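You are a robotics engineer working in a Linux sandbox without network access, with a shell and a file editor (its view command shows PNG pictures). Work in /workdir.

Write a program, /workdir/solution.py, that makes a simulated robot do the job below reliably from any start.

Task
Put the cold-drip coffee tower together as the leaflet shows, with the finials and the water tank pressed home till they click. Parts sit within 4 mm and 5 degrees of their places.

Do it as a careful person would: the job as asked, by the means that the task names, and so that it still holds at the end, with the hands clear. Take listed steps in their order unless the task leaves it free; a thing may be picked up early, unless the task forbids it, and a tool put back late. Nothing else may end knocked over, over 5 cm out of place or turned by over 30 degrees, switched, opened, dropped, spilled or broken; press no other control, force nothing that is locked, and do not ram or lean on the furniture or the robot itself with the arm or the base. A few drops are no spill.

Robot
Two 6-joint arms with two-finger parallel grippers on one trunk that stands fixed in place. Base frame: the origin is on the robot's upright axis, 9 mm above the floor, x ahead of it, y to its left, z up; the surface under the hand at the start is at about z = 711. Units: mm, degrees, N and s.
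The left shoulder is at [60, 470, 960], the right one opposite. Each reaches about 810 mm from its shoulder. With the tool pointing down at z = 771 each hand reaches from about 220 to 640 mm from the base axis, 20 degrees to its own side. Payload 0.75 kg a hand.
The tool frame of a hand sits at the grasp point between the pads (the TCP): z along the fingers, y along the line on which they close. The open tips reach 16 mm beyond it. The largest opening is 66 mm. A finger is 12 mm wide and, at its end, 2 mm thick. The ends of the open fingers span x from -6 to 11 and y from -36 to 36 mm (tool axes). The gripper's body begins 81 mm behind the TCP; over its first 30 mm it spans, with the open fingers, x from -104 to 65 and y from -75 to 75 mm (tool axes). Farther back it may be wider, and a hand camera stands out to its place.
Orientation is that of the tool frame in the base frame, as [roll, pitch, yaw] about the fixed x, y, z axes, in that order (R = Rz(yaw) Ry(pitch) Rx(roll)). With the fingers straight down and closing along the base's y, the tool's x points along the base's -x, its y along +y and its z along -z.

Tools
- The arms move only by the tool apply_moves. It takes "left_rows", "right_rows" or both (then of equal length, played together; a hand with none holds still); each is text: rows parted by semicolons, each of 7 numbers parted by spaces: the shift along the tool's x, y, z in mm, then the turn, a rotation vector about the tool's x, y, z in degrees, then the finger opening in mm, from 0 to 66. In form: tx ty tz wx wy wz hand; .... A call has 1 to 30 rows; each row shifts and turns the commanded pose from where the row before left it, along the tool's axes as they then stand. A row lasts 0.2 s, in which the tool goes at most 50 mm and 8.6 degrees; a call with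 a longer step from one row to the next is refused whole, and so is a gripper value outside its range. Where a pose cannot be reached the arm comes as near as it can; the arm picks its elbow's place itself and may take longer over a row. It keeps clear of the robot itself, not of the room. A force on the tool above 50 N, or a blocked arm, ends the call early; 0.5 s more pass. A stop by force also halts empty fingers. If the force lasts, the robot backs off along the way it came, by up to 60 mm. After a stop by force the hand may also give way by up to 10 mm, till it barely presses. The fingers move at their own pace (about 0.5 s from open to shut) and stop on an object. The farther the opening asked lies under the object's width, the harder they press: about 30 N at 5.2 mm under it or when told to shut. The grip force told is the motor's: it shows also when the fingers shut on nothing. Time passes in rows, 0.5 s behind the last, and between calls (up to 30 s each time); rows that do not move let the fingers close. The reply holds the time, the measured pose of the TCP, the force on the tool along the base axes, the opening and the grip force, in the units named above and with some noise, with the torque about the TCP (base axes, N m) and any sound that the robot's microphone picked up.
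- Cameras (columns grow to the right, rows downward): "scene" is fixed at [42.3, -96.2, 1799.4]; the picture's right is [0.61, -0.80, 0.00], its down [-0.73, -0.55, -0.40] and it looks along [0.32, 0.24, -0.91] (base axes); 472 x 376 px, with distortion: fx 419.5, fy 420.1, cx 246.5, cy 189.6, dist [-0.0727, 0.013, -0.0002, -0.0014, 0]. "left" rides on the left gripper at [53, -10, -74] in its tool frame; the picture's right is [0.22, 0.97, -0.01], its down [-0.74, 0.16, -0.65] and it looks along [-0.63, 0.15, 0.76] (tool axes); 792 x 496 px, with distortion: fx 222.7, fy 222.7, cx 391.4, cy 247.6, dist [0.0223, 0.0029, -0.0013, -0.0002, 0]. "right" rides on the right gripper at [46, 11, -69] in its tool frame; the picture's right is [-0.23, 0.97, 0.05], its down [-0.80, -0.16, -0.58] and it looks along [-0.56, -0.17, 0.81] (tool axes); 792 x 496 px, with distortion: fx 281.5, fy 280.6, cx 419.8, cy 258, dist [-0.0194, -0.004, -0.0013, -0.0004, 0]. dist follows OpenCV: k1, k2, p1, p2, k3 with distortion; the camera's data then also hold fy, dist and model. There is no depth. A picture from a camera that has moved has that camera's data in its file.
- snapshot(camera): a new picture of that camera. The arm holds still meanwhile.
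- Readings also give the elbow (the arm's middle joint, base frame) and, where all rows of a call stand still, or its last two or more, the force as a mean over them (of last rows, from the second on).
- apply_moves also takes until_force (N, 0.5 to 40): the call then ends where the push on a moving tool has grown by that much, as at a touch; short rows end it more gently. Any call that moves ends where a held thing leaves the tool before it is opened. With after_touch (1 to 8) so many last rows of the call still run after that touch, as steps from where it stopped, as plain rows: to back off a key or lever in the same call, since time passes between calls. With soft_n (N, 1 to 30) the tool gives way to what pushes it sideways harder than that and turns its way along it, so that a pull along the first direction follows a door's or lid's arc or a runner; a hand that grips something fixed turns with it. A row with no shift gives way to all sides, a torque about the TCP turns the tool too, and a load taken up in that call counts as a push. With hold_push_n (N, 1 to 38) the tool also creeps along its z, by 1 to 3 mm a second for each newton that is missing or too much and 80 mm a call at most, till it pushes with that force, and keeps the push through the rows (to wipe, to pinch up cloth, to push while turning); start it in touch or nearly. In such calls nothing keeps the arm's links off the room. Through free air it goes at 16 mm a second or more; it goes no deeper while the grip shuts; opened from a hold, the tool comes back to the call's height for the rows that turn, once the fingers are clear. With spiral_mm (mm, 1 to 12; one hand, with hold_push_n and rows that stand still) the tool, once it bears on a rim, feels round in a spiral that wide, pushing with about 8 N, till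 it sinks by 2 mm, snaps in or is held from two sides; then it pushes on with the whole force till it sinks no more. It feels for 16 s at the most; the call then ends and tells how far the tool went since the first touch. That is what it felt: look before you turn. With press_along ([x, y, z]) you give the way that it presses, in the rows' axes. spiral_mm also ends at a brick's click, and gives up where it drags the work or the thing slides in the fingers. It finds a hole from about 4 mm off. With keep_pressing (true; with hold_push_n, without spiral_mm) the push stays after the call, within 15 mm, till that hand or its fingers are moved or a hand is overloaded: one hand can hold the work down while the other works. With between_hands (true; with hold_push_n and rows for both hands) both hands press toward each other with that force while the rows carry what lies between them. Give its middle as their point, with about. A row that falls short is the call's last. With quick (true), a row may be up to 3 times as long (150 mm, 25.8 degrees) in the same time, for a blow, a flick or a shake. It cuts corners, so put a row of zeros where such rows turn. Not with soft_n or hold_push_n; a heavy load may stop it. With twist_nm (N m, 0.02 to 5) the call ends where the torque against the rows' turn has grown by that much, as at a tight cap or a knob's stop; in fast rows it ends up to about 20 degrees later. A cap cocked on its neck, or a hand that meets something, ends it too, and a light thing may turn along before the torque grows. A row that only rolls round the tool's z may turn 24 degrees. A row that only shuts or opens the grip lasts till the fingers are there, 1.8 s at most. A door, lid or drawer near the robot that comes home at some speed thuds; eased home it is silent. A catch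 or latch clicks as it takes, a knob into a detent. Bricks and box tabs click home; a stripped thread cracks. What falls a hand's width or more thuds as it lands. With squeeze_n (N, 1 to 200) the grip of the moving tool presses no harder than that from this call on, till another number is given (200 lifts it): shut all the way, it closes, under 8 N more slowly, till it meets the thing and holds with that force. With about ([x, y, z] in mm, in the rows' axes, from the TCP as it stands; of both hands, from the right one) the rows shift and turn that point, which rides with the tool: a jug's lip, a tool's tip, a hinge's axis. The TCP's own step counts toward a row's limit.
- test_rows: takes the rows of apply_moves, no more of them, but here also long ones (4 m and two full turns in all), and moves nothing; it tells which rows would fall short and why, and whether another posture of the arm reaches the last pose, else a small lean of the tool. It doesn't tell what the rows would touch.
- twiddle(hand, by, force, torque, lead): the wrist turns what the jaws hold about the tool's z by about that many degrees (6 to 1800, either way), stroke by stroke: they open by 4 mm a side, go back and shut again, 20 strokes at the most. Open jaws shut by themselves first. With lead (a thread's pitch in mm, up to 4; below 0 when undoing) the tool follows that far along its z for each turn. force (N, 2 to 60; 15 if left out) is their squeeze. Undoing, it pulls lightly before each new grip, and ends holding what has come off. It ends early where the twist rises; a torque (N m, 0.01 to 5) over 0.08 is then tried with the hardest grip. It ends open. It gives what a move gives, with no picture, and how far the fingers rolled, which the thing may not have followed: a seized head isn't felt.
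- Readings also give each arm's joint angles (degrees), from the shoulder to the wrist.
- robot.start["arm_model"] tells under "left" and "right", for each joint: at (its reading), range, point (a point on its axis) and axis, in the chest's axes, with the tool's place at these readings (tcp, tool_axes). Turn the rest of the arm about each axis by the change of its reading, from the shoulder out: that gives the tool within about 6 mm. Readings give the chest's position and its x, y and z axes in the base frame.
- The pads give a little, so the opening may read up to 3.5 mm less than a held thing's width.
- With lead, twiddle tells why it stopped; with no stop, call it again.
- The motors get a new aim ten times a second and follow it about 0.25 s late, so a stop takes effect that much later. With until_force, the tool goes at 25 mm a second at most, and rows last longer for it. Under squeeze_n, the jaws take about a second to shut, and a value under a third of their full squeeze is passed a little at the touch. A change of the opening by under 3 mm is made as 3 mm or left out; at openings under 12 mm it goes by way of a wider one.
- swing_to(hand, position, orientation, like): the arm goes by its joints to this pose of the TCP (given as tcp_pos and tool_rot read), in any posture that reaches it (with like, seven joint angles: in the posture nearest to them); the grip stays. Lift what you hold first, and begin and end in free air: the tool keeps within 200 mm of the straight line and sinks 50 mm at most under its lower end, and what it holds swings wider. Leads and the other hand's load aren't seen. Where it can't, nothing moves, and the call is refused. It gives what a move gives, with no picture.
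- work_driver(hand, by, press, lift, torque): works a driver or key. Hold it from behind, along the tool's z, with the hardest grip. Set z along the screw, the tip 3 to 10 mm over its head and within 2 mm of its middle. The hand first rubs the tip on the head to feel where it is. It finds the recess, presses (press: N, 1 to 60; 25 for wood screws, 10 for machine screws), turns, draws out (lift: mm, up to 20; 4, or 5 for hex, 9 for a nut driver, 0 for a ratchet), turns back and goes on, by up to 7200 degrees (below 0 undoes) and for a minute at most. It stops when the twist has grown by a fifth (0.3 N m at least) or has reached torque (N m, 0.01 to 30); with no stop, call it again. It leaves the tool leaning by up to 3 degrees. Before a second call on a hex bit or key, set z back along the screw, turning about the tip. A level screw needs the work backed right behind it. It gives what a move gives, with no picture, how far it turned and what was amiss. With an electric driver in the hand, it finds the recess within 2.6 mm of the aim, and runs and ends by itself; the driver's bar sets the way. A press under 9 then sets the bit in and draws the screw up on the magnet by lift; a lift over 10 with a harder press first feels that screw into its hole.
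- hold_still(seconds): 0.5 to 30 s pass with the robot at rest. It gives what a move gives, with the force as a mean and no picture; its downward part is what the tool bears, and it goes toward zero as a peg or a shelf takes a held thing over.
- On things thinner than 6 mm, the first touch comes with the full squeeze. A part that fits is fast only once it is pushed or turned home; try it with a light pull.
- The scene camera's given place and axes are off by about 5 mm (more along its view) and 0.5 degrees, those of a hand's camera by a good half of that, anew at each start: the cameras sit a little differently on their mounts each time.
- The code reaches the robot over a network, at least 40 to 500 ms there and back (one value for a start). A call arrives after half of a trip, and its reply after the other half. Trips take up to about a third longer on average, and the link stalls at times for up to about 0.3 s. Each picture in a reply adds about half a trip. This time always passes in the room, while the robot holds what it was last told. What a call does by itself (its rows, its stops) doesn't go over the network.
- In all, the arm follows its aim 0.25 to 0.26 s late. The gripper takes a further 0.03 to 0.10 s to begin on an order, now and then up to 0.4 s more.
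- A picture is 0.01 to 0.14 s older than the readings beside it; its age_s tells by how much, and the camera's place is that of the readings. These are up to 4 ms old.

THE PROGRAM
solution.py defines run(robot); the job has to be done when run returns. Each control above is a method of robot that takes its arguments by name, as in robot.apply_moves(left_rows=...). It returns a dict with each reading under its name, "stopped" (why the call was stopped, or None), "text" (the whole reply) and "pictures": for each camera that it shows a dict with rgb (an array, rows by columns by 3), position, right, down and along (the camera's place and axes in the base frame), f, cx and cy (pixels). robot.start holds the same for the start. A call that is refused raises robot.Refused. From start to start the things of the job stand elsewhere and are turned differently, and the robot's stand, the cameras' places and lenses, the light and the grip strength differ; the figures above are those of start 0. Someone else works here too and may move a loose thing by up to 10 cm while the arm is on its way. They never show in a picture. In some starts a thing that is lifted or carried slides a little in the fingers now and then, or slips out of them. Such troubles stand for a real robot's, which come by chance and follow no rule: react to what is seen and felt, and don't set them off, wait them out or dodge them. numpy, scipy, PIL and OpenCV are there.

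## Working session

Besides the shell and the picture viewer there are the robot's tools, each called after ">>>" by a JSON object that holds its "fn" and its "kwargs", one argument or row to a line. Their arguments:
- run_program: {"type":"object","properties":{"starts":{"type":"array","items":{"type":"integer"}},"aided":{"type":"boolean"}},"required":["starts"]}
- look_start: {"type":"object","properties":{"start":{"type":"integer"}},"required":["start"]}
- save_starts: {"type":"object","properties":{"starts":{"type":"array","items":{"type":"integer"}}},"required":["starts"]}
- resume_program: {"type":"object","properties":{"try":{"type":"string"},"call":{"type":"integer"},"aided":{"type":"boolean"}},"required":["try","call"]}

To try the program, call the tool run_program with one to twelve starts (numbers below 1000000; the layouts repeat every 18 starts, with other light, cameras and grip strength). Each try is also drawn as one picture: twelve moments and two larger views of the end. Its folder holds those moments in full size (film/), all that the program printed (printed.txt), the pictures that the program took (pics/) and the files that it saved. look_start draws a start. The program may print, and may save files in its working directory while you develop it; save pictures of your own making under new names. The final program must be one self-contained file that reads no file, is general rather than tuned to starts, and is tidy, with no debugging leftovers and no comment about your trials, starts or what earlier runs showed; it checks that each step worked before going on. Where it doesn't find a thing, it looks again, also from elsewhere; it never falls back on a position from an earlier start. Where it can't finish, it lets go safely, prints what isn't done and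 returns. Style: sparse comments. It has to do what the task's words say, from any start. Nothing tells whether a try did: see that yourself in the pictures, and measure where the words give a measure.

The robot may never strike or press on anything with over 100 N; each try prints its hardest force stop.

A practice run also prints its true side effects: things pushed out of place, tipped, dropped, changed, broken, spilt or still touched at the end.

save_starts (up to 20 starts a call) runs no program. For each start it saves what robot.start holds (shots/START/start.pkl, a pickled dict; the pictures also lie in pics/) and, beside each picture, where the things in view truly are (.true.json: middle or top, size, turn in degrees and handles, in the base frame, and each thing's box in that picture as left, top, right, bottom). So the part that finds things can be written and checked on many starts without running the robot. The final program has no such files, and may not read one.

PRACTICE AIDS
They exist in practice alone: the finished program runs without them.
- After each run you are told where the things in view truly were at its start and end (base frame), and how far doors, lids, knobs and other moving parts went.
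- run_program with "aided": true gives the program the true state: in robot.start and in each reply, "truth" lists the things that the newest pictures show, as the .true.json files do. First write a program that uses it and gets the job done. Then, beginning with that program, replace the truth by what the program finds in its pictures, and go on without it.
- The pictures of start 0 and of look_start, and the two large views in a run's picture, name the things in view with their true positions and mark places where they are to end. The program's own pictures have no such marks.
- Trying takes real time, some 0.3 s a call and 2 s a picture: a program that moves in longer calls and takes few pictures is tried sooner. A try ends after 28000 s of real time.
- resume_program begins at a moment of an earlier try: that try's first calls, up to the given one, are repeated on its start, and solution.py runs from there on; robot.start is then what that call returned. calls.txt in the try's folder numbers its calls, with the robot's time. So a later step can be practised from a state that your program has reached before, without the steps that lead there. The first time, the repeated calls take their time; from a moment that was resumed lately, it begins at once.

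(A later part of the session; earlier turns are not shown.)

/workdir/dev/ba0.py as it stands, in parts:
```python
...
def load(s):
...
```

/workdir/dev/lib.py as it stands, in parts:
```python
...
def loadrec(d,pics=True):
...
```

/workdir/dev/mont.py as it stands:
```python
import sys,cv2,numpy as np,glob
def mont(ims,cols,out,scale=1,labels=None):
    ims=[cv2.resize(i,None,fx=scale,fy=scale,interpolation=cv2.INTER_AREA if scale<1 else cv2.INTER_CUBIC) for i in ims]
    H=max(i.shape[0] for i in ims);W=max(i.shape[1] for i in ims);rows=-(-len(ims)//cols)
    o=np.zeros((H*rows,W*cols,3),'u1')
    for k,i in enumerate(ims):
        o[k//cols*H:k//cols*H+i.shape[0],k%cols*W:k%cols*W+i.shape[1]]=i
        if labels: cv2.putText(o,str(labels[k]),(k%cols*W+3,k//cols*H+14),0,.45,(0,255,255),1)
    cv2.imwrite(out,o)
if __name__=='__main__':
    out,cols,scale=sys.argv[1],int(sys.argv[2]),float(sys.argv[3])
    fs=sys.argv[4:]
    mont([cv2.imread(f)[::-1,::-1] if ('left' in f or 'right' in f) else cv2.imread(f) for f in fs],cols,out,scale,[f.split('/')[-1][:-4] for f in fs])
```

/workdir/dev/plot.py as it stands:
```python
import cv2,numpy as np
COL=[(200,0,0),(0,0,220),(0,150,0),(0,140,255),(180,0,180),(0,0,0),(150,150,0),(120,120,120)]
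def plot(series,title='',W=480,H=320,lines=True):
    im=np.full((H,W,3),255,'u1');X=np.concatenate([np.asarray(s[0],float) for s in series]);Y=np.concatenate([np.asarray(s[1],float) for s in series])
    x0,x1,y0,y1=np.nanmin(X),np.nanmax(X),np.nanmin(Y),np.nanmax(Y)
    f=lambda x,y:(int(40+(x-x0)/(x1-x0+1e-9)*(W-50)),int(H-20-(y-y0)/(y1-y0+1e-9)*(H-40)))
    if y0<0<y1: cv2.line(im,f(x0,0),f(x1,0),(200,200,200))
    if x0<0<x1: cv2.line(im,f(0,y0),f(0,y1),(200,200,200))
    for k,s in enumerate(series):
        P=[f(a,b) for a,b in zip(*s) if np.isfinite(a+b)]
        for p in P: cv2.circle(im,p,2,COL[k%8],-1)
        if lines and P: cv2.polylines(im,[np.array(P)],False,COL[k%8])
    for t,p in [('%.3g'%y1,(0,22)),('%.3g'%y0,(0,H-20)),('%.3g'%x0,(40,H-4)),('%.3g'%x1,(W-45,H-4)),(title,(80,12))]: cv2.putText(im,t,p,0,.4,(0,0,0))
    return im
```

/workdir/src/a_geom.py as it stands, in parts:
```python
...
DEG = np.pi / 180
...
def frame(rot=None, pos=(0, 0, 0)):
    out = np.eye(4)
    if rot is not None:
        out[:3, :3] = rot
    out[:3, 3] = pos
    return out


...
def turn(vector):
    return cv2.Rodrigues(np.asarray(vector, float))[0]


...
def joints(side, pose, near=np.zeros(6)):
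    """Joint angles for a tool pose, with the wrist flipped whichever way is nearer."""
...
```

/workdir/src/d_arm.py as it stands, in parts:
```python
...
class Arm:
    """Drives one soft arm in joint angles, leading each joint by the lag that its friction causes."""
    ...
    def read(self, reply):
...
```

>>> {"fn": "run_program", "kwargs": {
  "starts": [0,1,2,3,4,5,6,7,8,9,10,11],
  "aided": true
}}

```text
start 0: the program ran to its end; ended at 206 s after 139 calls; force stops 0; side effects: none; picture: runs/008_start0/film.png
truly, at the start (base frame, mm): tower base middle [432.0, 189.0, 724.0], turned -33.0 degrees; cork coaster middle [533.0, -153.0, 717.0], turned 105.0 degrees; coffee beaker middle [321.0, 566.0, 750.0], turned -93.0 degrees; long tower post middle [543.0, 441.0, 802.0], turned -97.0 degrees; short tower post middle [433.0, 365.0, 781.0], turned -102.0 degrees; long tower post middle [536.0, 385.0, 802.0], turned -97.0 degrees; short tower post middle [440.0, 417.0, 781.0], turned -80.0 degrees; long tower post middle [529.0, 330.0, 802.0], turned -97.0 degrees; short tower post middle [472.0, 438.0, 781.0], turned -99.0 degrees; filter shelf middle [428.0, -44.0, 716.0], turned 164.0 degrees; valve shelf middle [253.0, -10.0, 716.0], turned -93.0 degrees; grounds cup middle [283.0, 443.0, 746.0], turned 50.0 degrees; steel sieve middle [256.0, 300.0, 734.0], turned 68.0 degrees; drip spreader middle [311.0, -159.0, 720.0], turned 86.0 degrees; drip valve middle [484.0, 625.0, 737.0], turned 171.0 degrees; tank lid middle [417.0, -304.0, 726.0], turned -33.0 degrees
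truly, at the end (base frame, mm): tower base middle [432.0, 189.0, 724.0], turned -33.0 degrees; cork coaster middle [533.0, -153.0, 717.0], turned 105.0 degrees; coffee beaker middle [321.0, 566.0, 750.0], turned -93.0 degrees; long tower post middle [543.0, 441.0, 802.0], turned -97.0 degrees; short tower post middle [433.0, 365.0, 781.0], turned -102.0 degrees; long tower post middle [536.0, 385.0, 802.0], turned -97.0 degrees; short tower post middle [440.0, 417.0, 781.0], turned -80.0 degrees; long tower post middle [529.0, 330.0, 802.0], turned -97.0 degrees; short tower post middle [472.0, 438.0, 781.0], turned -99.0 degrees; filter shelf middle [428.0, -44.0, 716.0], turned 164.0 degrees; valve shelf middle [253.0, -10.0, 716.0], turned -93.0 degrees; grounds cup middle [283.0, 443.0, 746.0], turned 50.0 degrees; steel sieve middle [256.0, 300.0, 734.0], turned 68.0 degrees; drip spreader middle [311.0, -159.0, 720.0], turned 86.0 degrees; drip valve middle [484.0, 625.0, 737.0], turned 171.0 degrees; tank lid middle [417.0, -304.0, 726.0], turned -33.0 degrees
98 79

start 1: the program ran to its end; ended at 172 s after 139 calls; force stops 0; side effects: none; picture: runs/008_start1/film.png
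truly, at the start (base frame, mm): tower base middle [411.0, 17.0, 732.0], turned -88.0 degrees; cork coaster middle [404.0, -382.0, 725.0], turned -139.0 degrees; coffee beaker middle [334.0, 333.0, 755.0], turned -111.0 degrees; long tower post middle [570.0, 254.0, 804.0], turned -101.0 degrees; short tower post middle [456.0, 185.0, 784.0], turned -82.0 degrees; long tower post middle [561.0, 203.0, 804.0], turned -101.0 degrees; short tower post middle [472.0, 220.0, 784.0], turned -101.0 degrees; long tower post middle [551.0, 152.0, 804.0], turned -101.0 degrees; short tower post middle [482.0, 271.0, 784.0], turned -101.0 degrees; filter shelf middle [403.0, -240.0, 724.0], turned -115.0 degrees; valve shelf middle [249.0, -175.0, 724.0], turned -87.0 degrees; grounds cup middle [264.0, 90.0, 752.0], turned 18.0 degrees; steel sieve middle [345.0, 177.0, 741.0], turned 21.0 degrees; drip spreader middle [523.0, -246.0, 728.0], turned 78.0 degrees; drip valve middle [320.0, 410.0, 743.0], turned -168.0 degrees; tank lid middle [282.0, -368.0, 733.0], turned 81.0 degrees
truly, at the end (base frame, mm): tower base middle [411.0, 17.0, 732.0], turned -88.0 degrees; cork coaster middle [404.0, -382.0, 725.0], turned -139.0 degrees; coffee beaker middle [334.0, 333.0, 755.0], turned -111.0 degrees; long tower post middle [570.0, 254.0, 804.0], turned -101.0 degrees; short tower post middle [456.0, 185.0, 784.0], turned -82.0 degrees; long tower post middle [561.0, 203.0, 804.0], turned -101.0 degrees; short tower post middle [472.0, 220.0, 784.0], turned -101.0 degrees; long tower post middle [551.0, 152.0, 804.0], turned -101.0 degrees; short tower post middle [482.0, 271.0, 784.0], turned -101.0 degrees; filter shelf middle [403.0, -240.0, 724.0], turned -115.0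 degrees; valve shelf middle [249.0, -175.0, 724.0], turned -87.0 degrees; grounds cup middle [264.0, 90.0, 752.0], turned 18.0 degrees; steel sieve middle [345.0, 177.0, 741.0], turned 21.0 degrees; drip spreader middle [523.0, -246.0, 728.0], turned 78.0 degrees; drip valve middle [320.0, 410.0, 743.0], turned -168.0 degrees; tank lid middle [282.0, -368.0, 733.0], turned 81.0 degrees
83 73

start 2: the program ran to its end; ended at 171 s after 139 calls; force stops 0; side effects: none; picture: runs/008_start2/film.png
truly, at the start (base frame, mm): tower base middle [342.0, -107.0, 736.0], turned -114.0 degrees; cork coaster middle [350.0, -455.0, 729.0], turned -115.0 degrees; coffee beaker middle [542.0, -144.0, 760.0], turned -135.0 degrees; long tower post middle [519.0, 162.0, 809.0], turned -99.0 degrees; short tower post middle [414.0, 72.0, 789.0], turned -99.0 degrees; long tower post middle [511.0, 110.0, 809.0], turned -99.0 degrees; short tower post middle [430.0, 137.0, 789.0], turned -93.0 degrees; long tower post middle [503.0, 58.0, 809.0], turned -99.0 degrees; short tower post middle [430.0, 176.0, 789.0], turned -99.0 degrees; filter shelf middle [375.0, -315.0, 728.0], turned 93.0 degrees; valve shelf middle [232.0, -321.0, 728.0], turned -98.0 degrees; grounds cup middle [286.0, 51.0, 757.0], turned 33.0 degrees; steel sieve middle [301.0, 231.0, 745.0], turned 113.0 degrees; drip spreader middle [212.0, -490.0, 732.0], turned -4.0 degrees; drip valve middle [441.0, 218.0, 748.0], turned -79.0 degrees; tank lid middle [538.0, -516.0, 738.0], turned 111.0 degrees
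truly, at the end (base frame, mm): tower base middle [342.0, -107.0, 736.0], turned -114.0 degrees; cork coaster middle [350.0, -455.0, 729.0], turned -115.0 degrees; coffee beaker middle [542.0, -144.0, 760.0], turned -135.0 degrees; long tower post middle [519.0, 162.0, 809.0], turned -99.0 degrees; short tower post middle [414.0, 72.0, 789.0], turned -99.0 degrees; long tower post middle [511.0, 110.0, 809.0], turned -99.0 degrees; short tower post middle [430.0, 137.0, 789.0], turned -93.0 degrees; long tower post middle [503.0, 58.0, 809.0], turned -99.0 degrees; short tower post middle [430.0, 176.0, 789.0], turned -99.0 degrees; filter shelf middle [375.0, -315.0, 728.0], turned 93.0 degrees; valve shelf middle [232.0, -321.0, 728.0], turned -98.0 degrees; grounds cup middle [286.0, 51.0, 757.0], turned 33.0 degrees; steel sieve middle [301.0, 231.0, 745.0], turned 113.0 degrees; drip spreader middle [212.0, -490.0, 732.0], turned -4.0 degrees; drip valve middle [441.0, 218.0, 748.0], turned -79.0 degrees; tank lid middle [538.0, -516.0, 738.0], turned 111.0 degrees
86 69

start 3: the program ran to its end; ended at 169 s after 139 calls; force stops 0; side effects: none; picture: runs/008_start3/film.png
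truly, at the start (base frame, mm): tower base middle [347.0, 1.0, 723.0], turned -151.0 degrees; cork coaster middle [360.0, -335.0, 716.0], turned 19.0 degrees; coffee beaker middle [273.0, 275.0, 747.0], turned -26.0 degrees; long tower post middle [502.0, 263.0, 797.0], turned -95.0 degrees; short tower post middle [403.0, 165.0, 777.0], turned -95.0 degrees; long tower post middle [497.0, 210.0, 797.0], turned -95.0 degrees; short tower post middle [398.0, 228.0, 777.0], turned -105.0 degrees; long tower post middle [493.0, 157.0, 797.0], turned -95.0 degrees; short tower post middle [422.0, 258.0, 777.0], turned -98.0 degrees; filter shelf middle [228.0, -188.0, 715.0], turned -87.0 degrees; valve shelf middle [403.0, -213.0, 715.0], turned -109.0 degrees; grounds cup middle [556.0, 129.0, 744.0], turned 151.0 degrees; steel sieve middle [284.0, 377.0, 732.0], turned -37.0 degrees; drip spreader middle [209.0, -396.0, 719.0], turned 21.0 degrees; drip valve middle [508.0, 425.0, 727.0], turned 172.0 degrees; tank lid middle [455.0, -316.0, 725.0], turned 56.0 degrees
truly, at the end (base frame, mm): tower base middle [347.0, 1.0, 723.0], turned -151.0 degrees; cork coaster middle [360.0, -335.0, 716.0], turned 19.0 degrees; coffee beaker middle [273.0, 275.0, 747.0], turned -26.0 degrees; long tower post middle [502.0, 263.0, 797.0], turned -95.0 degrees; short tower post middle [403.0, 165.0, 777.0], turned -95.0 degrees; long tower post middle [497.0, 210.0, 797.0], turned -95.0 degrees; short tower post middle [398.0, 228.0, 777.0], turned -105.0 degrees; long tower post middle [493.0, 157.0, 797.0], turned -95.0 degrees; short tower post middle [422.0, 258.0, 777.0], turned -98.0 degrees; filter shelf middle [228.0, -188.0, 715.0], turned -87.0 degrees; valve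 shelf middle [403.0, -213.0, 715.0], turned -109.0 degrees; grounds cup middle [556.0, 129.0, 744.0], turned 151.0 degrees; steel sieve middle [284.0, 377.0, 732.0], turned -37.0 degrees; drip spreader middle [209.0, -396.0, 719.0], turned 21.0 degrees; drip valve middle [508.0, 425.0, 727.0], turned 172.0 degrees; tank lid middle [455.0, -316.0, 725.0], turned 56.0 degrees
84 70

start 4: the program ran to its end; ended at 162 s after 139 calls; force stops 0; side effects: none; picture: runs/008_start4/film.png
truly, at the start (base frame, mm): tower base middle [401.0, 112.0, 741.0], turned 79.0 degrees; cork coaster middle [210.0, -237.0, 734.0], turned -117.0 degrees; coffee beaker middle [229.0, 483.0, 765.0], turned -19.0 degrees; long tower post middle [505.0, 374.0, 814.0], turned -95.0 degrees; short tower post middle [406.0, 277.0, 794.0], turned -95.0 degrees; long tower post middle [500.0, 321.0, 814.0], turned -95.0 degrees; short tower post middle [411.0, 345.0, 794.0], turned -112.0 degrees; long tower post middle [495.0, 268.0, 814.0], turned -95.0 degrees; short tower post middle [419.0, 395.0, 794.0], turned -101.0 degrees; filter shelf middle [257.0, -53.0, 733.0], turned -18.0 degrees; valve shelf middle [399.0, -98.0, 733.0], turned 37.0 degrees; grounds cup middle [331.0, 364.0, 762.0], turned 139.0 degrees; steel sieve middle [261.0, 175.0, 750.0], turned -15.0 degrees; drip spreader middle [381.0, -267.0, 737.0], turned -115.0 degrees; drip valve middle [456.0, 588.0, 753.0], turned 56.0 degrees; tank lid middle [638.0, -222.0, 742.0], turned -147.0 degrees
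truly, at the end (base frame, mm): tower base middle [401.0, 112.0, 741.0], turned 79.0 degrees; cork coaster middle [210.0, -237.0, 734.0], turned -117.0 degrees; coffee beaker middle [229.0, 483.0, 765.0], turned -19.0 degrees; long tower post middle [505.0, 374.0, 814.0], turned -95.0 degrees; short tower post middle [406.0, 277.0, 794.0], turned -95.0 degrees; long tower post middle [500.0, 321.0, 814.0], turned -95.0 degrees; short tower post middle [411.0, 345.0, 794.0], turned -112.0 degrees; long tower post middle [495.0, 268.0, 814.0], turned -95.0 degrees; short tower post middle [419.0, 395.0, 794.0], turned -101.0 degrees; filter shelf middle [257.0, -53.0, 733.0], turned -18.0 degrees; valve shelf middle [399.0, -98.0, 733.0], turned 37.0 degrees; grounds cup middle [331.0, 364.0, 762.0], turned 139.0 degrees; steel sieve middle [261.0, 175.0, 750.0], turned -15.0 degrees; drip spreader middle [381.0, -267.0, 737.0], turned -115.0 degrees; drip valve middle [456.0, 588.0, 753.0], turned 56.0 degrees; tank lid middle [638.0, -222.0, 742.0], turned -147.0 degrees
88 70

start 5: the program ran to its end; ended at 183 s after 139 calls; force stops 0; side effects: none; picture: runs/008_start5/film.png
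truly, at the start (base frame, mm): tower base middle [409.0, 161.0, 731.0], turned -103.0 degrees; cork coaster middle [225.0, -208.0, 724.0], turned -156.0 degrees; coffee beaker middle [624.0, 578.0, 757.0], turned -126.0 degrees; long tower post middle [561.0, 432.0, 809.0], turned -101.0 degrees; short tower post middle [452.0, 338.0, 788.0], turned -101.0 degrees; long tower post middle [550.0, 377.0, 809.0], turned -101.0 degrees; short tower post middle [473.0, 403.0, 788.0], turned -110.0 degrees; long tower post middle [540.0, 321.0, 809.0], turned -101.0 degrees; short tower post middle [483.0, 439.0, 788.0], turned -101.0 degrees; filter shelf middle [446.0, -38.0, 723.0], turned 104.0 degrees; valve shelf middle [254.0, -26.0, 723.0], turned -128.0 degrees; grounds cup middle [355.0, 314.0, 753.0], turned 61.0 degrees; steel sieve middle [269.0, 164.0, 741.0], turned -135.0 degrees; drip spreader middle [351.0, -161.0, 727.0], turned -83.0 degrees; drip valve middle [291.0, 416.0, 744.0], turned 121.0 degrees; tank lid middle [575.0, -184.0, 733.0], turned -42.0 degrees
truly, at the end (base frame, mm): tower base middle [409.0, 161.0, 731.0], turned -103.0 degrees; cork coaster middle [225.0, -208.0, 724.0], turned -156.0 degrees; coffee beaker middle [624.0, 578.0, 757.0], turned -126.0 degrees; long tower post middle [561.0, 432.0, 809.0], turned -101.0 degrees; short tower post middle [452.0, 338.0, 788.0], turned -101.0 degrees; long tower post middle [550.0, 377.0, 809.0], turned -101.0 degrees; short tower post middle [473.0, 403.0, 788.0], turned -110.0 degrees; long tower post middle [540.0, 321.0, 809.0], turned -101.0 degrees; short tower post middle [483.0, 439.0, 788.0], turned -101.0 degrees; filter shelf middle [446.0, -38.0, 723.0], turned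 104.0 degrees; valve shelf middle [254.0, -26.0, 723.0], turned -128.0 degrees; grounds cup middle [355.0, 314.0, 753.0], turned 61.0 degrees; steel sieve middle [269.0, 164.0, 741.0], turned -135.0 degrees; drip spreader middle [351.0, -161.0, 727.0], turned -83.0 degrees; drip valve middle [291.0, 416.0, 744.0], turned 121.0 degrees; tank lid middle [575.0, -184.0, 733.0], turned -42.0 degrees
92 77

start 6: the program ran to its end; ended at 164 s after 139 calls; force stops 0; side effects: none; picture: runs/008_start6/film.png
truly, at the start (base frame, mm): tower base middle [426.0, 65.0, 732.0], turned -36.0 degrees; cork coaster middle [274.0, -459.0, 725.0], turned -52.0 degrees; coffee beaker middle [337.0, 491.0, 757.0], turned 20.0 degrees; long tower post middle [476.0, 315.0, 809.0], turned -85.0 degrees; short tower post middle [384.0, 203.0, 788.0], turned -77.0 degrees; long tower post middle [481.0, 260.0, 809.0], turned -85.0 degrees; short tower post middle [398.0, 239.0, 788.0], turned -94.0 degrees; long tower post middle [485.0, 204.0, 809.0], turned -85.0 degrees; short tower post middle [387.0, 292.0, 788.0], turned -94.0 degrees; filter shelf middle [444.0, -138.0, 724.0], turned -99.0 degrees; valve shelf middle [276.0, -152.0, 724.0], turned -80.0 degrees; grounds cup middle [296.0, 325.0, 754.0], turned -18.0 degrees; steel sieve middle [296.0, 398.0, 742.0], turned 176.0 degrees; drip spreader middle [281.0, -307.0, 727.0], turned -119.0 degrees; drip valve middle [223.0, 205.0, 744.0], turned -6.0 degrees; tank lid middle [504.0, -283.0, 733.0], turned -24.0 degrees
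truly, at the end (base frame, mm): tower base middle [426.0, 65.0, 732.0], turned -36.0 degrees; cork coaster middle [274.0, -459.0, 725.0], turned -52.0 degrees; coffee beaker middle [337.0, 491.0, 757.0], turned 20.0 degrees; long tower post middle [476.0, 315.0, 809.0], turned -85.0 degrees; short tower post middle [384.0, 203.0, 788.0], turned -77.0 degrees; long tower post middle [481.0, 260.0, 809.0], turned -85.0 degrees; short tower post middle [398.0, 239.0, 788.0], turned -94.0 degrees; long tower post middle [485.0, 204.0, 809.0], turned -85.0 degrees; short tower post middle [387.0, 292.0, 788.0], turned -94.0 degrees; filter shelf middle [444.0, -138.0, 724.0], turned -99.0 degrees; valve shelf middle [276.0, -152.0, 724.0], turned -80.0 degrees; grounds cup middle [296.0, 325.0, 754.0], turned -18.0 degrees; steel sieve middle [296.0, 398.0, 742.0], turned 176.0 degrees; drip spreader middle [281.0, -307.0, 727.0], turned -119.0 degrees; drip valve middle [223.0, 205.0, 744.0], turned -6.0 degrees; tank lid middle [504.0, -283.0, 733.0], turned -24.0 degrees
81 68

start 7: the program ran to its end; ended at 171 s after 139 calls; force stops 0; side effects: none; picture: runs/008_start7/film.png
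truly, at the start (base frame, mm): tower base middle [476.0, 20.0, 728.0], turned 170.0 degrees; cork coaster middle [454.0, -423.0, 721.0], turned -170.0 degrees; coffee beaker middle [237.0, 214.0, 753.0], turned -78.0 degrees; long tower post middle [448.0, 266.0, 804.0], turned -81.0 degrees; short tower post middle [368.0, 134.0, 783.0], turned -87.0 degrees; long tower post middle [457.0, 212.0, 804.0], turned -81.0 degrees; short tower post middle [369.0, 174.0, 783.0], turned -78.0 degrees; long tower post middle [465.0, 159.0, 804.0], turned -81.0 degrees; short tower post middle [348.0, 260.0, 783.0], turned -85.0 degrees; filter shelf middle [255.0, -230.0, 720.0], turned 162.0 degrees; valve shelf middle [441.0, -208.0, 720.0], turned 27.0 degrees; grounds cup middle [507.0, 317.0, 750.0], turned 155.0 degrees; steel sieve middle [611.0, -309.0, 738.0], turned -94.0 degrees; drip spreader middle [321.0, -415.0, 724.0], turned 94.0 degrees; drip valve middle [255.0, 412.0, 740.0], turned -137.0 degrees; tank lid middle [275.0, 6.0, 730.0], turned 18.0 degrees
truly, at the end (base frame, mm): tower base middle [476.0, 20.0, 728.0], turned 170.0 degrees; cork coaster middle [454.0, -423.0, 721.0], turned -170.0 degrees; coffee beaker middle [237.0, 214.0, 753.0], turned -78.0 degrees; long tower post middle [448.0, 266.0, 804.0], turned -81.0 degrees; short tower post middle [368.0, 134.0, 783.0], turned -87.0 degrees; long tower post middle [457.0, 212.0, 804.0], turned -81.0 degrees; short tower post middle [369.0, 174.0, 783.0], turned -78.0 degrees; long tower post middle [465.0, 159.0, 804.0], turned -81.0 degrees; short tower post middle [348.0, 260.0, 783.0], turned -85.0 degrees; filter shelf middle [255.0, -230.0, 720.0], turned 162.0 degrees; valve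 shelf middle [441.0, -208.0, 720.0], turned 27.0 degrees; grounds cup middle [507.0, 317.0, 750.0], turned 155.0 degrees; steel sieve middle [611.0, -309.0, 738.0], turned -94.0 degrees; drip spreader middle [321.0, -415.0, 724.0], turned 94.0 degrees; drip valve middle [255.0, 412.0, 740.0], turned -137.0 degrees; tank lid middle [275.0, 6.0, 730.0], turned 18.0 degrees
85 72

start 8: the program ran to its end; ended at 173 s after 139 calls; force stops 0; side effects: none; picture: runs/008_start8/film.png
truly, at the start (base frame, mm): tower base middle [337.0, -19.0, 726.0], turned -101.0 degrees; cork coaster middle [468.0, -399.0, 720.0], turned -109.0 degrees; coffee beaker middle [281.0, 181.0, 750.0], turned -166.0 degrees; long tower post middle [459.0, 248.0, 798.0], turned -84.0 degrees; short tower post middle [381.0, 135.0, 779.0], turned -84.0 degrees; long tower post middle [464.0, 197.0, 798.0], turned -84.0 degrees; short tower post middle [367.0, 173.0, 779.0], turned -87.0 degrees; long tower post middle [470.0, 145.0, 798.0], turned -84.0 degrees; short tower post middle [361.0, 225.0, 779.0], turned -85.0 degrees; filter shelf middle [456.0, -239.0, 719.0], turned -65.0 degrees; valve shelf middle [315.0, -287.0, 719.0], turned 114.0 degrees; grounds cup middle [389.0, 411.0, 747.0], turned -74.0 degrees; steel sieve middle [563.0, -354.0, 735.0], turned -24.0 degrees; drip spreader middle [383.0, -477.0, 722.0], turned 51.0 degrees; drip valve middle [674.0, 271.0, 738.0], turned 79.0 degrees; tank lid middle [531.0, 55.0, 728.0], turned -146.0 degrees
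truly, at the end (base frame, mm): tower base middle [337.0, -19.0, 726.0], turned -101.0 degrees; cork coaster middle [468.0, -399.0, 720.0], turned -109.0 degrees; coffee beaker middle [281.0, 181.0, 750.0], turned -166.0 degrees; long tower post middle [459.0, 248.0, 798.0], turned -84.0 degrees; short tower post middle [381.0, 135.0, 779.0], turned -84.0 degrees; long tower post middle [464.0, 197.0, 798.0], turned -84.0 degrees; short tower post middle [367.0, 173.0, 779.0], turned -87.0 degrees; long tower post middle [470.0, 145.0, 798.0], turned -84.0 degrees; short tower post middle [361.0, 225.0, 779.0], turned -85.0 degrees; filter shelf middle [456.0, -239.0, 719.0], turned -65.0 degrees; valve shelf middle [315.0, -287.0, 719.0], turned 114.0 degrees; grounds cup middle [389.0, 411.0, 747.0], turned -74.0 degrees; steel sieve middle [563.0, -354.0, 735.0], turned -24.0 degrees; drip spreader middle [383.0, -477.0, 722.0], turned 51.0 degrees; drip valve middle [674.0, 271.0, 738.0], turned 79.0 degrees; tank lid middle [531.0, 55.0, 728.0], turned -146.0 degrees
86 71

start 9: the program ran to its end; ended at 220 s after 139 calls; force stops 0; side effects: none; picture: runs/008_start9/film.png
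truly, at the start (base frame, mm): tower base middle [403.0, 14.0, 723.0], turned -87.0 degrees; cork coaster middle [321.0, -321.0, 717.0], turned -84.0 degrees; coffee beaker middle [553.0, 361.0, 746.0], turned -157.0 degrees; long tower post middle [490.0, 291.0, 791.0], turned -85.0 degrees; short tower post middle [417.0, 176.0, 773.0], turned -78.0 degrees; long tower post middle [494.0, 242.0, 791.0], turned -85.0 degrees; short tower post middle [402.0, 246.0, 773.0], turned -76.0 degrees; long tower post middle [498.0, 193.0, 791.0], turned -85.0 degrees; short tower post middle [400.0, 283.0, 773.0], turned -85.0 degrees; filter shelf middle [425.0, -176.0, 716.0], turned -105.0 degrees; valve shelf middle [279.0, -191.0, 716.0], turned -86.0 degrees; grounds cup middle [284.0, 265.0, 743.0], turned -98.0 degrees; steel sieve middle [360.0, 485.0, 732.0], turned -178.0 degrees; drip spreader middle [336.0, -402.0, 720.0], turned -4.0 degrees; drip valve middle [316.0, 181.0, 734.0], turned -174.0 degrees; tank lid middle [477.0, -373.0, 725.0], turned -135.0 degrees
truly, at the end (base frame, mm): tower base middle [403.0, 14.0, 723.0], turned -87.0 degrees; cork coaster middle [321.0, -321.0, 717.0], turned -84.0 degrees; coffee beaker middle [553.0, 361.0, 746.0], turned -157.0 degrees; long tower post middle [490.0, 291.0, 791.0], turned -85.0 degrees; short tower post middle [417.0, 176.0, 773.0], turned -78.0 degrees; long tower post middle [494.0, 242.0, 791.0], turned -85.0 degrees; short tower post middle [402.0, 246.0, 773.0], turned -76.0 degrees; long tower post middle [498.0, 193.0, 791.0], turned -85.0 degrees; short tower post middle [400.0, 283.0, 773.0], turned -85.0 degrees; filter shelf middle [425.0, -176.0, 716.0], turned -105.0 degrees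; valve shelf middle [279.0, -191.0, 716.0], turned -86.0 degrees; grounds cup middle [284.0, 265.0, 743.0], turned -98.0 degrees; steel sieve middle [360.0, 485.0, 732.0], turned -178.0 degrees; drip spreader middle [336.0, -402.0, 720.0], turned -4.0 degrees; drip valve middle [316.0, 181.0, 734.0], turned -174.0 degrees; tank lid middle [477.0, -373.0, 725.0], turned -135.0 degrees
101 85

start 10: the program ran to its end; ended at 165 s after 139 calls; force stops 0; side effects: none; picture: runs/008_start10/film.png
truly, at the start (base frame, mm): tower base middle [322.0, 41.0, 737.0], turned -108.0 degrees; cork coaster middle [214.0, -389.0, 731.0], turned -49.0 degrees; coffee beaker middle [300.0, 367.0, 760.0], turned 161.0 degrees; long tower post middle [482.0, 275.0, 807.0], turned -92.0 degrees; short tower post middle [396.0, 192.0, 788.0], turned -88.0 degrees; long tower post middle [481.0, 224.0, 807.0], turned -92.0 degrees; short tower post middle [399.0, 243.0, 788.0], turned -96.0 degrees; long tower post middle [479.0, 174.0, 807.0], turned -92.0 degrees; short tower post middle [392.0, 277.0, 788.0], turned -92.0 degrees; filter shelf middle [403.0, -156.0, 730.0], turned -104.0 degrees; valve shelf middle [242.0, -152.0, 730.0], turned -64.0 degrees; grounds cup middle [626.0, 268.0, 757.0], turned 106.0 degrees; steel sieve middle [537.0, -58.0, 746.0], turned 126.0 degrees; drip spreader middle [476.0, -420.0, 733.0], turned 19.0 degrees; drip valve middle [294.0, 236.0, 748.0], turned 131.0 degrees; tank lid middle [362.0, -438.0, 738.0], turned 124.0 degrees
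truly, at the end (base frame, mm): tower base middle [322.0, 41.0, 737.0], turned -108.0 degrees; cork coaster middle [214.0, -389.0, 731.0], turned -49.0 degrees; coffee beaker middle [300.0, 367.0, 760.0], turned 161.0 degrees; long tower post middle [482.0, 275.0, 807.0], turned -92.0 degrees; short tower post middle [396.0, 192.0, 788.0], turned -88.0 degrees; long tower post middle [481.0, 224.0, 807.0], turned -92.0 degrees; short tower post middle [399.0, 243.0, 788.0], turned -96.0 degrees; long tower post middle [479.0, 174.0, 807.0], turned -92.0 degrees; short tower post middle [392.0, 277.0, 788.0], turned -92.0 degrees; filter shelf middle [403.0, -156.0, 730.0], turned -104.0 degrees; valve shelf middle [242.0, -152.0, 730.0], turned -64.0 degrees; grounds cup middle [626.0, 268.0, 757.0], turned 106.0 degrees; steel sieve middle [537.0, -58.0, 746.0], turned 126.0 degrees; drip spreader middle [476.0, -420.0, 733.0], turned 19.0 degrees; drip valve middle [294.0, 236.0, 748.0], turned 131.0 degrees; tank lid middle [362.0, -438.0, 738.0], turned 124.0 degrees
82 70

start 11: the program ran to its end; ended at 168 s after 139 calls; force stops 0; side effects: none; picture: runs/008_start11/film.png
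truly, at the start (base frame, mm): tower base middle [350.0, 73.0, 735.0], turned 169.0 degrees; cork coaster middle [306.0, -261.0, 729.0], turned 98.0 degrees; coffee beaker middle [476.0, 599.0, 758.0], turned 92.0 degrees; long tower post middle [492.0, 355.0, 804.0], turned -88.0 degrees; short tower post middle [409.0, 269.0, 786.0], turned -93.0 degrees; long tower post middle [493.0, 305.0, 804.0], turned -88.0 degrees; short tower post middle [390.0, 314.0, 786.0], turned -102.0 degrees; long tower post middle [495.0, 256.0, 804.0], turned -88.0 degrees; short tower post middle [385.0, 366.0, 786.0], turned -97.0 degrees; filter shelf middle [418.0, -168.0, 728.0], turned -71.0 degrees; valve shelf middle [264.0, -99.0, 728.0], turned -98.0 degrees; grounds cup middle [257.0, 466.0, 755.0], turned 42.0 degrees; steel sieve middle [306.0, 227.0, 744.0], turned 29.0 degrees; drip spreader middle [377.0, -370.0, 732.0], turned -37.0 degrees; drip valve middle [659.0, 354.0, 746.0], turned 6.0 degrees; tank lid middle [597.0, -202.0, 737.0], turned 60.0 degrees
truly, at the end (base frame, mm): tower base middle [350.0, 73.0, 735.0], turned 169.0 degrees; cork coaster middle [306.0, -261.0, 729.0], turned 98.0 degrees; coffee beaker middle [476.0, 599.0, 758.0], turned 92.0 degrees; long tower post middle [492.0, 355.0, 804.0], turned -88.0 degrees; short tower post middle [409.0, 269.0, 786.0], turned -93.0 degrees; long tower post middle [493.0, 305.0, 804.0], turned -88.0 degrees; short tower post middle [390.0, 314.0, 786.0], turned -102.0 degrees; long tower post middle [495.0, 256.0, 804.0], turned -88.0 degrees; short tower post middle [385.0, 366.0, 786.0], turned -97.0 degrees; filter shelf middle [418.0, -168.0, 728.0], turned -71.0 degrees; valve shelf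 middle [264.0, -99.0, 728.0], turned -98.0 degrees; grounds cup middle [257.0, 466.0, 755.0], turned 42.0 degrees; steel sieve middle [306.0, 227.0, 744.0], turned 29.0 degrees; drip spreader middle [377.0, -370.0, 732.0], turned -37.0 degrees; drip valve middle [659.0, 354.0, 746.0], turned 6.0 degrees; tank lid middle [597.0, -202.0, 737.0], turned 60.0 degrees
84 69
```

```bash
cd /workdir/dev && export OMP_NUM_THREADS=1 OPENBLAS_NUM_THREADS=1 && cat > t.py <<'E'
from lib import *
D=collections.defaultdict(list)
for s in range(12):
    L=pickle.load(open(f'../runs/008_start{s}/servo.pkl','rb'))
    for tag,g,dq,le in L: D[tag].append(np.r_[g[:3],g[3:]/DEG,dq/DEG])
for k,v in D.items(): v=np.array(v);print(k.ljust(5),'rms',np.sqrt((v**2).mean(0)),'max',abs(v[:,:3]).max(0))
print(le/DEG)
for tag,g,dq,le in L[10:30]: print(tag.ljust(5),g[:3],dq/DEG)
R=loadrec('../runs/008_start5');print(collections.Counter(t['name'] for n,k,r in R for t in r.get('truth',[])))
mont([p['rgb'][::-1,::-1,::-1] for n,k,r in R[1:] for c,p in r['pictures'].items() if c=='left'],4,'../v/a.png',.5)
E
python3 t.py
```

```text
down  rms [0.78 0.69 1.24 0.17 0.22 0.16 0.08 0.17 0.29 0.14 0.31 0.18] max [1.8 1.7 5.3]
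fix0  rms [0.82 0.6  1.39 0.16 0.19 0.15 0.08 0.12 0.26 0.14 0.23 0.19] max [3.69 1.81 3.8 ]
fix1  rms [0.62 0.55 1.08 0.16 0.18 0.15 0.06 0.12 0.2  0.15 0.21 0.19] max [1.61 1.88 3.4 ]
fix2  rms [0.51 0.54 0.8  0.14 0.16 0.16 0.07 0.12 0.17 0.12 0.22 0.19] max [1.25 1.89 2.8 ]
fix3  rms [0.58 0.54 0.92 0.14 0.15 0.17 0.06 0.12 0.21 0.13 0.21 0.21] max [1.43 1.22 2.1 ]
ins   rms [0.5  0.53 1.13 0.15 0.14 0.14 0.07 0.11 0.22 0.15 0.23 0.17] max [1.65 1.59 3.9 ]
up    rms [0.59 0.63 1.47 0.17 0.16 0.15 0.09 0.14 0.27 0.16 0.26 0.21] max [1.57 1.63 3.7 ]
up2   rms [0.65 0.64 1.12 0.14 0.15 0.17 0.08 0.15 0.31 0.17 0.3  0.2 ] max [2.1 2.1 3.3]
[[ 0.07 -0.02  0.07  0.    0.15  0.15]
 [-0.04  0.2  -0.22 -0.17 -0.14 -0.19]]
down  [-0.7  1.4  0.1] [ 0.1   0.33 -0.66  0.11  0.59 -0.06]
fix0  [-0.68  0.29  0.4 ] [ 0.1  -0.01 -0.09 -0.11  0.16  0.24]
fix1  [ 0.62 -0.21  0.1 ] [-0.03  0.07 -0.15 -0.1   0.13  0.03]
fix2  [ 0.42 -0.21 -0.5 ] [-0.01  0.06 -0.03 -0.11  0.01  0.05]
fix3  [ 0.42 -0.21 -0.5 ] [-0.01  0.06 -0.03 -0.11  0.01  0.05]
ins   [ 0.12 -0.01  1.2 ] [ 0.03 -0.05 -0.13 -0.14  0.14  0.11]
ins   [ 0.52 -0.11 -1.8 ] [ 0.04  0.08  0.23 -0.33 -0.36  0.15]
ins   [ 0.32 -0.31 -0.8 ] [ 0.05 -0.01  0.19 -0.34 -0.23  0.16]
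up    [0.42 1.19 3.7 ] [-0.09 -0.12 -0.38  0.45  0.07 -0.34]
up2   [0.4 0.  3.3] [-0.1  -0.   -0.61  0.23  0.58 -0.28]
down  [ 0.1  0.1 -0.2] [ 0.04  0.01  0.04 -0.15 -0.1  -0.06]
fix0  [-0.03 -0.22  0.  ] [ 0.01 -0.01  0.   -0.08  0.06 -0.21]
fix1  [-0.03 -0.22  0.  ] [ 0.01 -0.01  0.   -0.08  0.06 -0.21]
fix2  [-0.03 -0.22  0.  ] [ 0.01 -0.01  0.   -0.08  0.06 -0.21]
fix3  [-0.73  0.28 -0.4 ] [ 0.1   0.01  0.04 -0.12  0.    0.42]
ins   [ 0.27 -0.52 -0.9 ] [-0.04  0.19 -0.26 -0.04  0.42  0.25]
ins   [-0.33 -0.12  1.3 ] [ 0.01  0.05 -0.42  0.04  0.63 -0.11]
ins   [-0.53  0.38 -1.9 ] [ 0.05 -0.01  0.43  0.05 -0.57 -0.08]
up    [-0.43 -0.72 -1.9 ] [-0.07 -0.13  0.61  0.25 -0.5  -0.32]
up2   [-0.1 -0.1  0.3] [-0.06  0.   -0.08  0.21  0.14 -0.08]
Counter({'long tower post': 420, 'short tower post': 420, 'tower base': 140, 'cork coaster': 140, 'coffee beaker': 140, 'filter shelf': 140, 'valve shelf': 140, 'grounds cup': 140, 'steel sieve': 140, 'drip spreader': 140, 'drip valve': 140, 'tank lid': 140})
```

View /workdir/v/a.png

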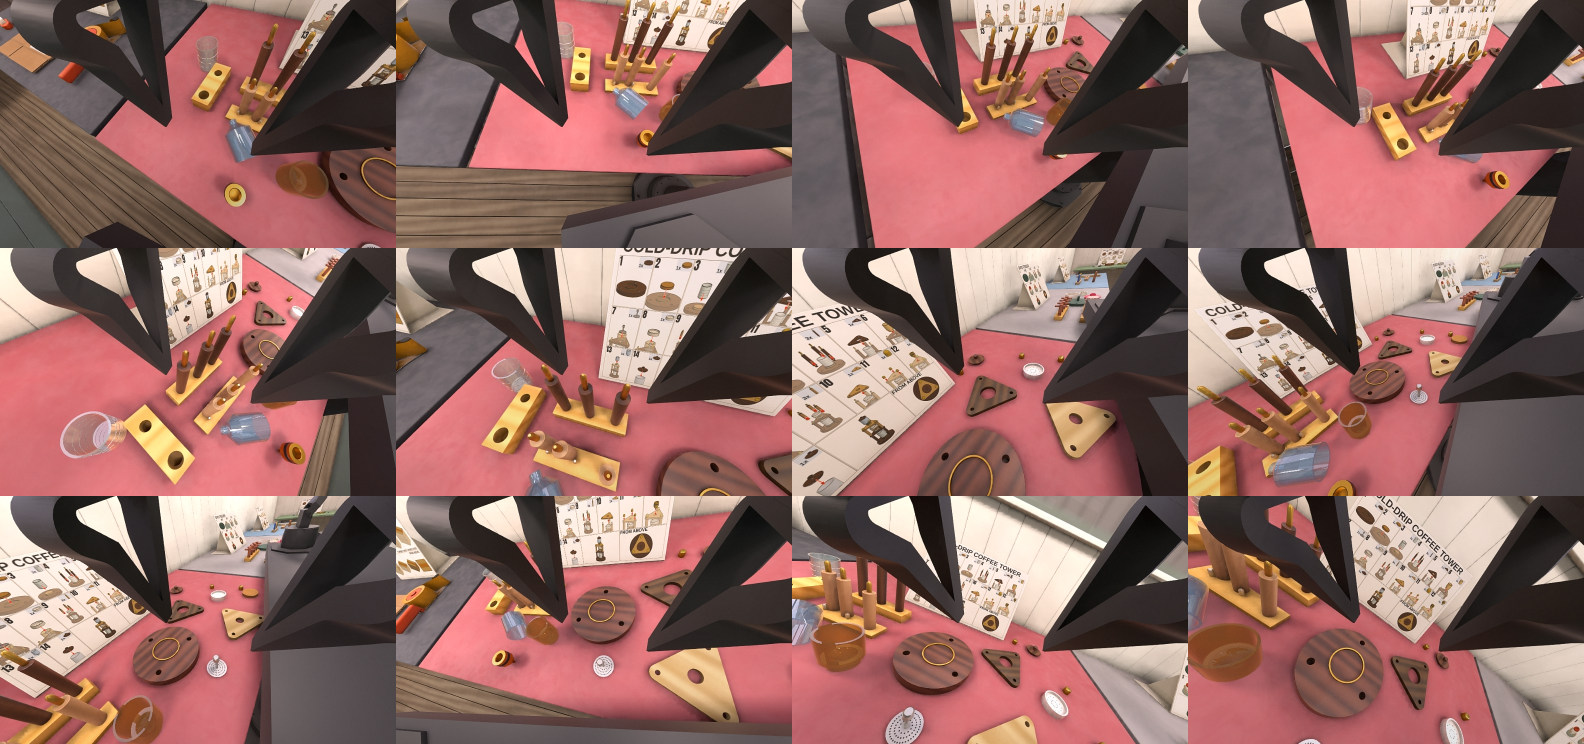

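```bash
cd /workdir/dev && sed -n '60,62p' ../runs/008_start5/calls.txt | cut -c1-400; export OMP_NUM_THREADS=1 OPENBLAS_NUM_THREADS=1 && cat > lagd.py <<'E'
from lib import *
def aims(d,h):
    R=loadrec(d,False)
    class Ro: start=R[0][2]
    a=Arm(Ro,h);C=None;out=[]
    for i,(n,k,r) in enumerate(R):
        path=[]
        if n=='swing_to' and k['hand']==h: C=frame(Rotation.from_euler('xyz',k['orientation'],degrees=True).as_matrix(),k['position']);path=[C]
        elif n=='apply_moves' and h+'_rows' in k and C is not None:
            for row in k[h+'_rows'].split(';'):
                v=np.array(row.split(),float);C=C@frame(turn(v[3:6]*DEG),v[:3]);path.append(C)
        else: continue
        a.read(r);out.append(dict(i=i,n=n,q=a.q,aim=joints(h,C,a.q),path=[joints(h,c,a.q) for c in path],T=a.pose,C=C,F=a.force,w=a.width,t=r['time_s']))
    return out
if __name__=='__main__':
  ims=[]
  for s in (11,5):
    L=aims(f'../runs/008_start{s}','right')[15:];Q=np.array([d['q'] for d in L])/DEG;A=np.array([d['aim'] for d in L])/DEG;E=(Q-A)[1:];dq=np.diff(Q,axis=0);n=np.arange(len(E))
    for j in range(6): ims.append(plot([(n[m],E[m,j]) for m in (dq[:,j]>.05,dq[:,j]<-.05,abs(dq[:,j])<=.05)],f'{s} e{j}',H=240,lines=False))
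  mont(ims,3,'../v/a.png')
  for i in range(8,30): print(i,len(L[i+1]['path']),np.diff(A,axis=0)[i,[1,2,4]],dq[i,[1,2,4]],E[i,[1,2,4]])
E
python3 lagd.py
```

```text
60 64.8 s hold_still
61 65.0 s snapshot
62 67.0 s swing_to
8 8 [-0.94 -5.4   6.31] [-1.01 -5.26  6.18] [ 2.81  0.99 -0.2 ]
9 6 [ 3.08  5.72 -6.11] [ 0.47  4.98 -6.05] [ 0.2   0.24 -0.13]
10 2 [ 0.34 -1.26  0.66] [ 0.42 -0.52  0.59] [ 0.28  0.99 -0.21]
11 2 [-0.   -0.05 -0.  ] [ 0.05 -0.13  0.08] [ 0.33  0.91 -0.12]
12 2 [-2.53 -0.    0.  ] [-0.02 -0.07  0.  ] [ 2.85  0.84 -0.12]
13 2 [0.   0.97 0.  ] [-0.2   0.68 -0.35] [ 2.65  0.54 -0.47]
14 3 [ 2.64 -0.55 -0.89] [ 0.33 -0.27 -0.47] [ 0.33  0.82 -0.05]
15 5 [ 0.08  1.02 -0.35] [ 0.07  0.27 -0.34] [ 0.33  0.07 -0.04]
16 6 [ 0.09  0.51 -0.55] [ 0.11  0.66 -0.57] [ 0.35  0.21 -0.06]
17 6 [-2.72 -1.49  1.23] [-0.25 -0.44  0.78] [ 2.82  1.27 -0.52]
18 8 [-1.   -5.17  6.3 ] [-1.12 -5.08  6.09] [ 2.7   1.36 -0.72]
19 7 [ 3.12  5.54 -5.83] [ 0.61  4.57 -5.17] [ 0.19  0.38 -0.06]
20 4 [ 0.15  0.17 -0.22] [ 0.26  0.15 -0.21] [ 0.3   0.37 -0.04]
21 2 [-0.   -0.94 -0.  ] [ 0.19 -0.25 -0.15] [ 0.49  1.06 -0.2 ]
22 3 [-2.51  0.94  0.49] [-0.04 -0.1   0.64] [ 2.95  0.02 -0.05]
23 2 [-0.09  0.13 -0.51] [-0.4   0.54 -0.62] [ 2.64  0.44 -0.16]
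24 5 [ 2.69  0.25 -0.38] [ 0.5  -0.09 -0.02] [0.45 0.09 0.2 ]
25 4 [-2.36  0.41 -0.53] [-0.11  0.52 -0.61] [2.71 0.2  0.12]
26 5 [ 2.53  0.39 -0.53] [ 0.13  0.58 -0.81] [ 0.31  0.4  -0.16]
27 6 [-2.6  -1.63  1.25] [-0.2  -0.88  1.08] [ 2.71  1.15 -0.33]
28 8 [-0.87 -5.33  6.26] [-0.7  -5.31  6.08] [ 2.89  1.16 -0.5 ]
29 1 [-18.5   27.32  15.4 ] [-19.09  26.02  15.37] [ 2.3  -0.14 -0.53]
```

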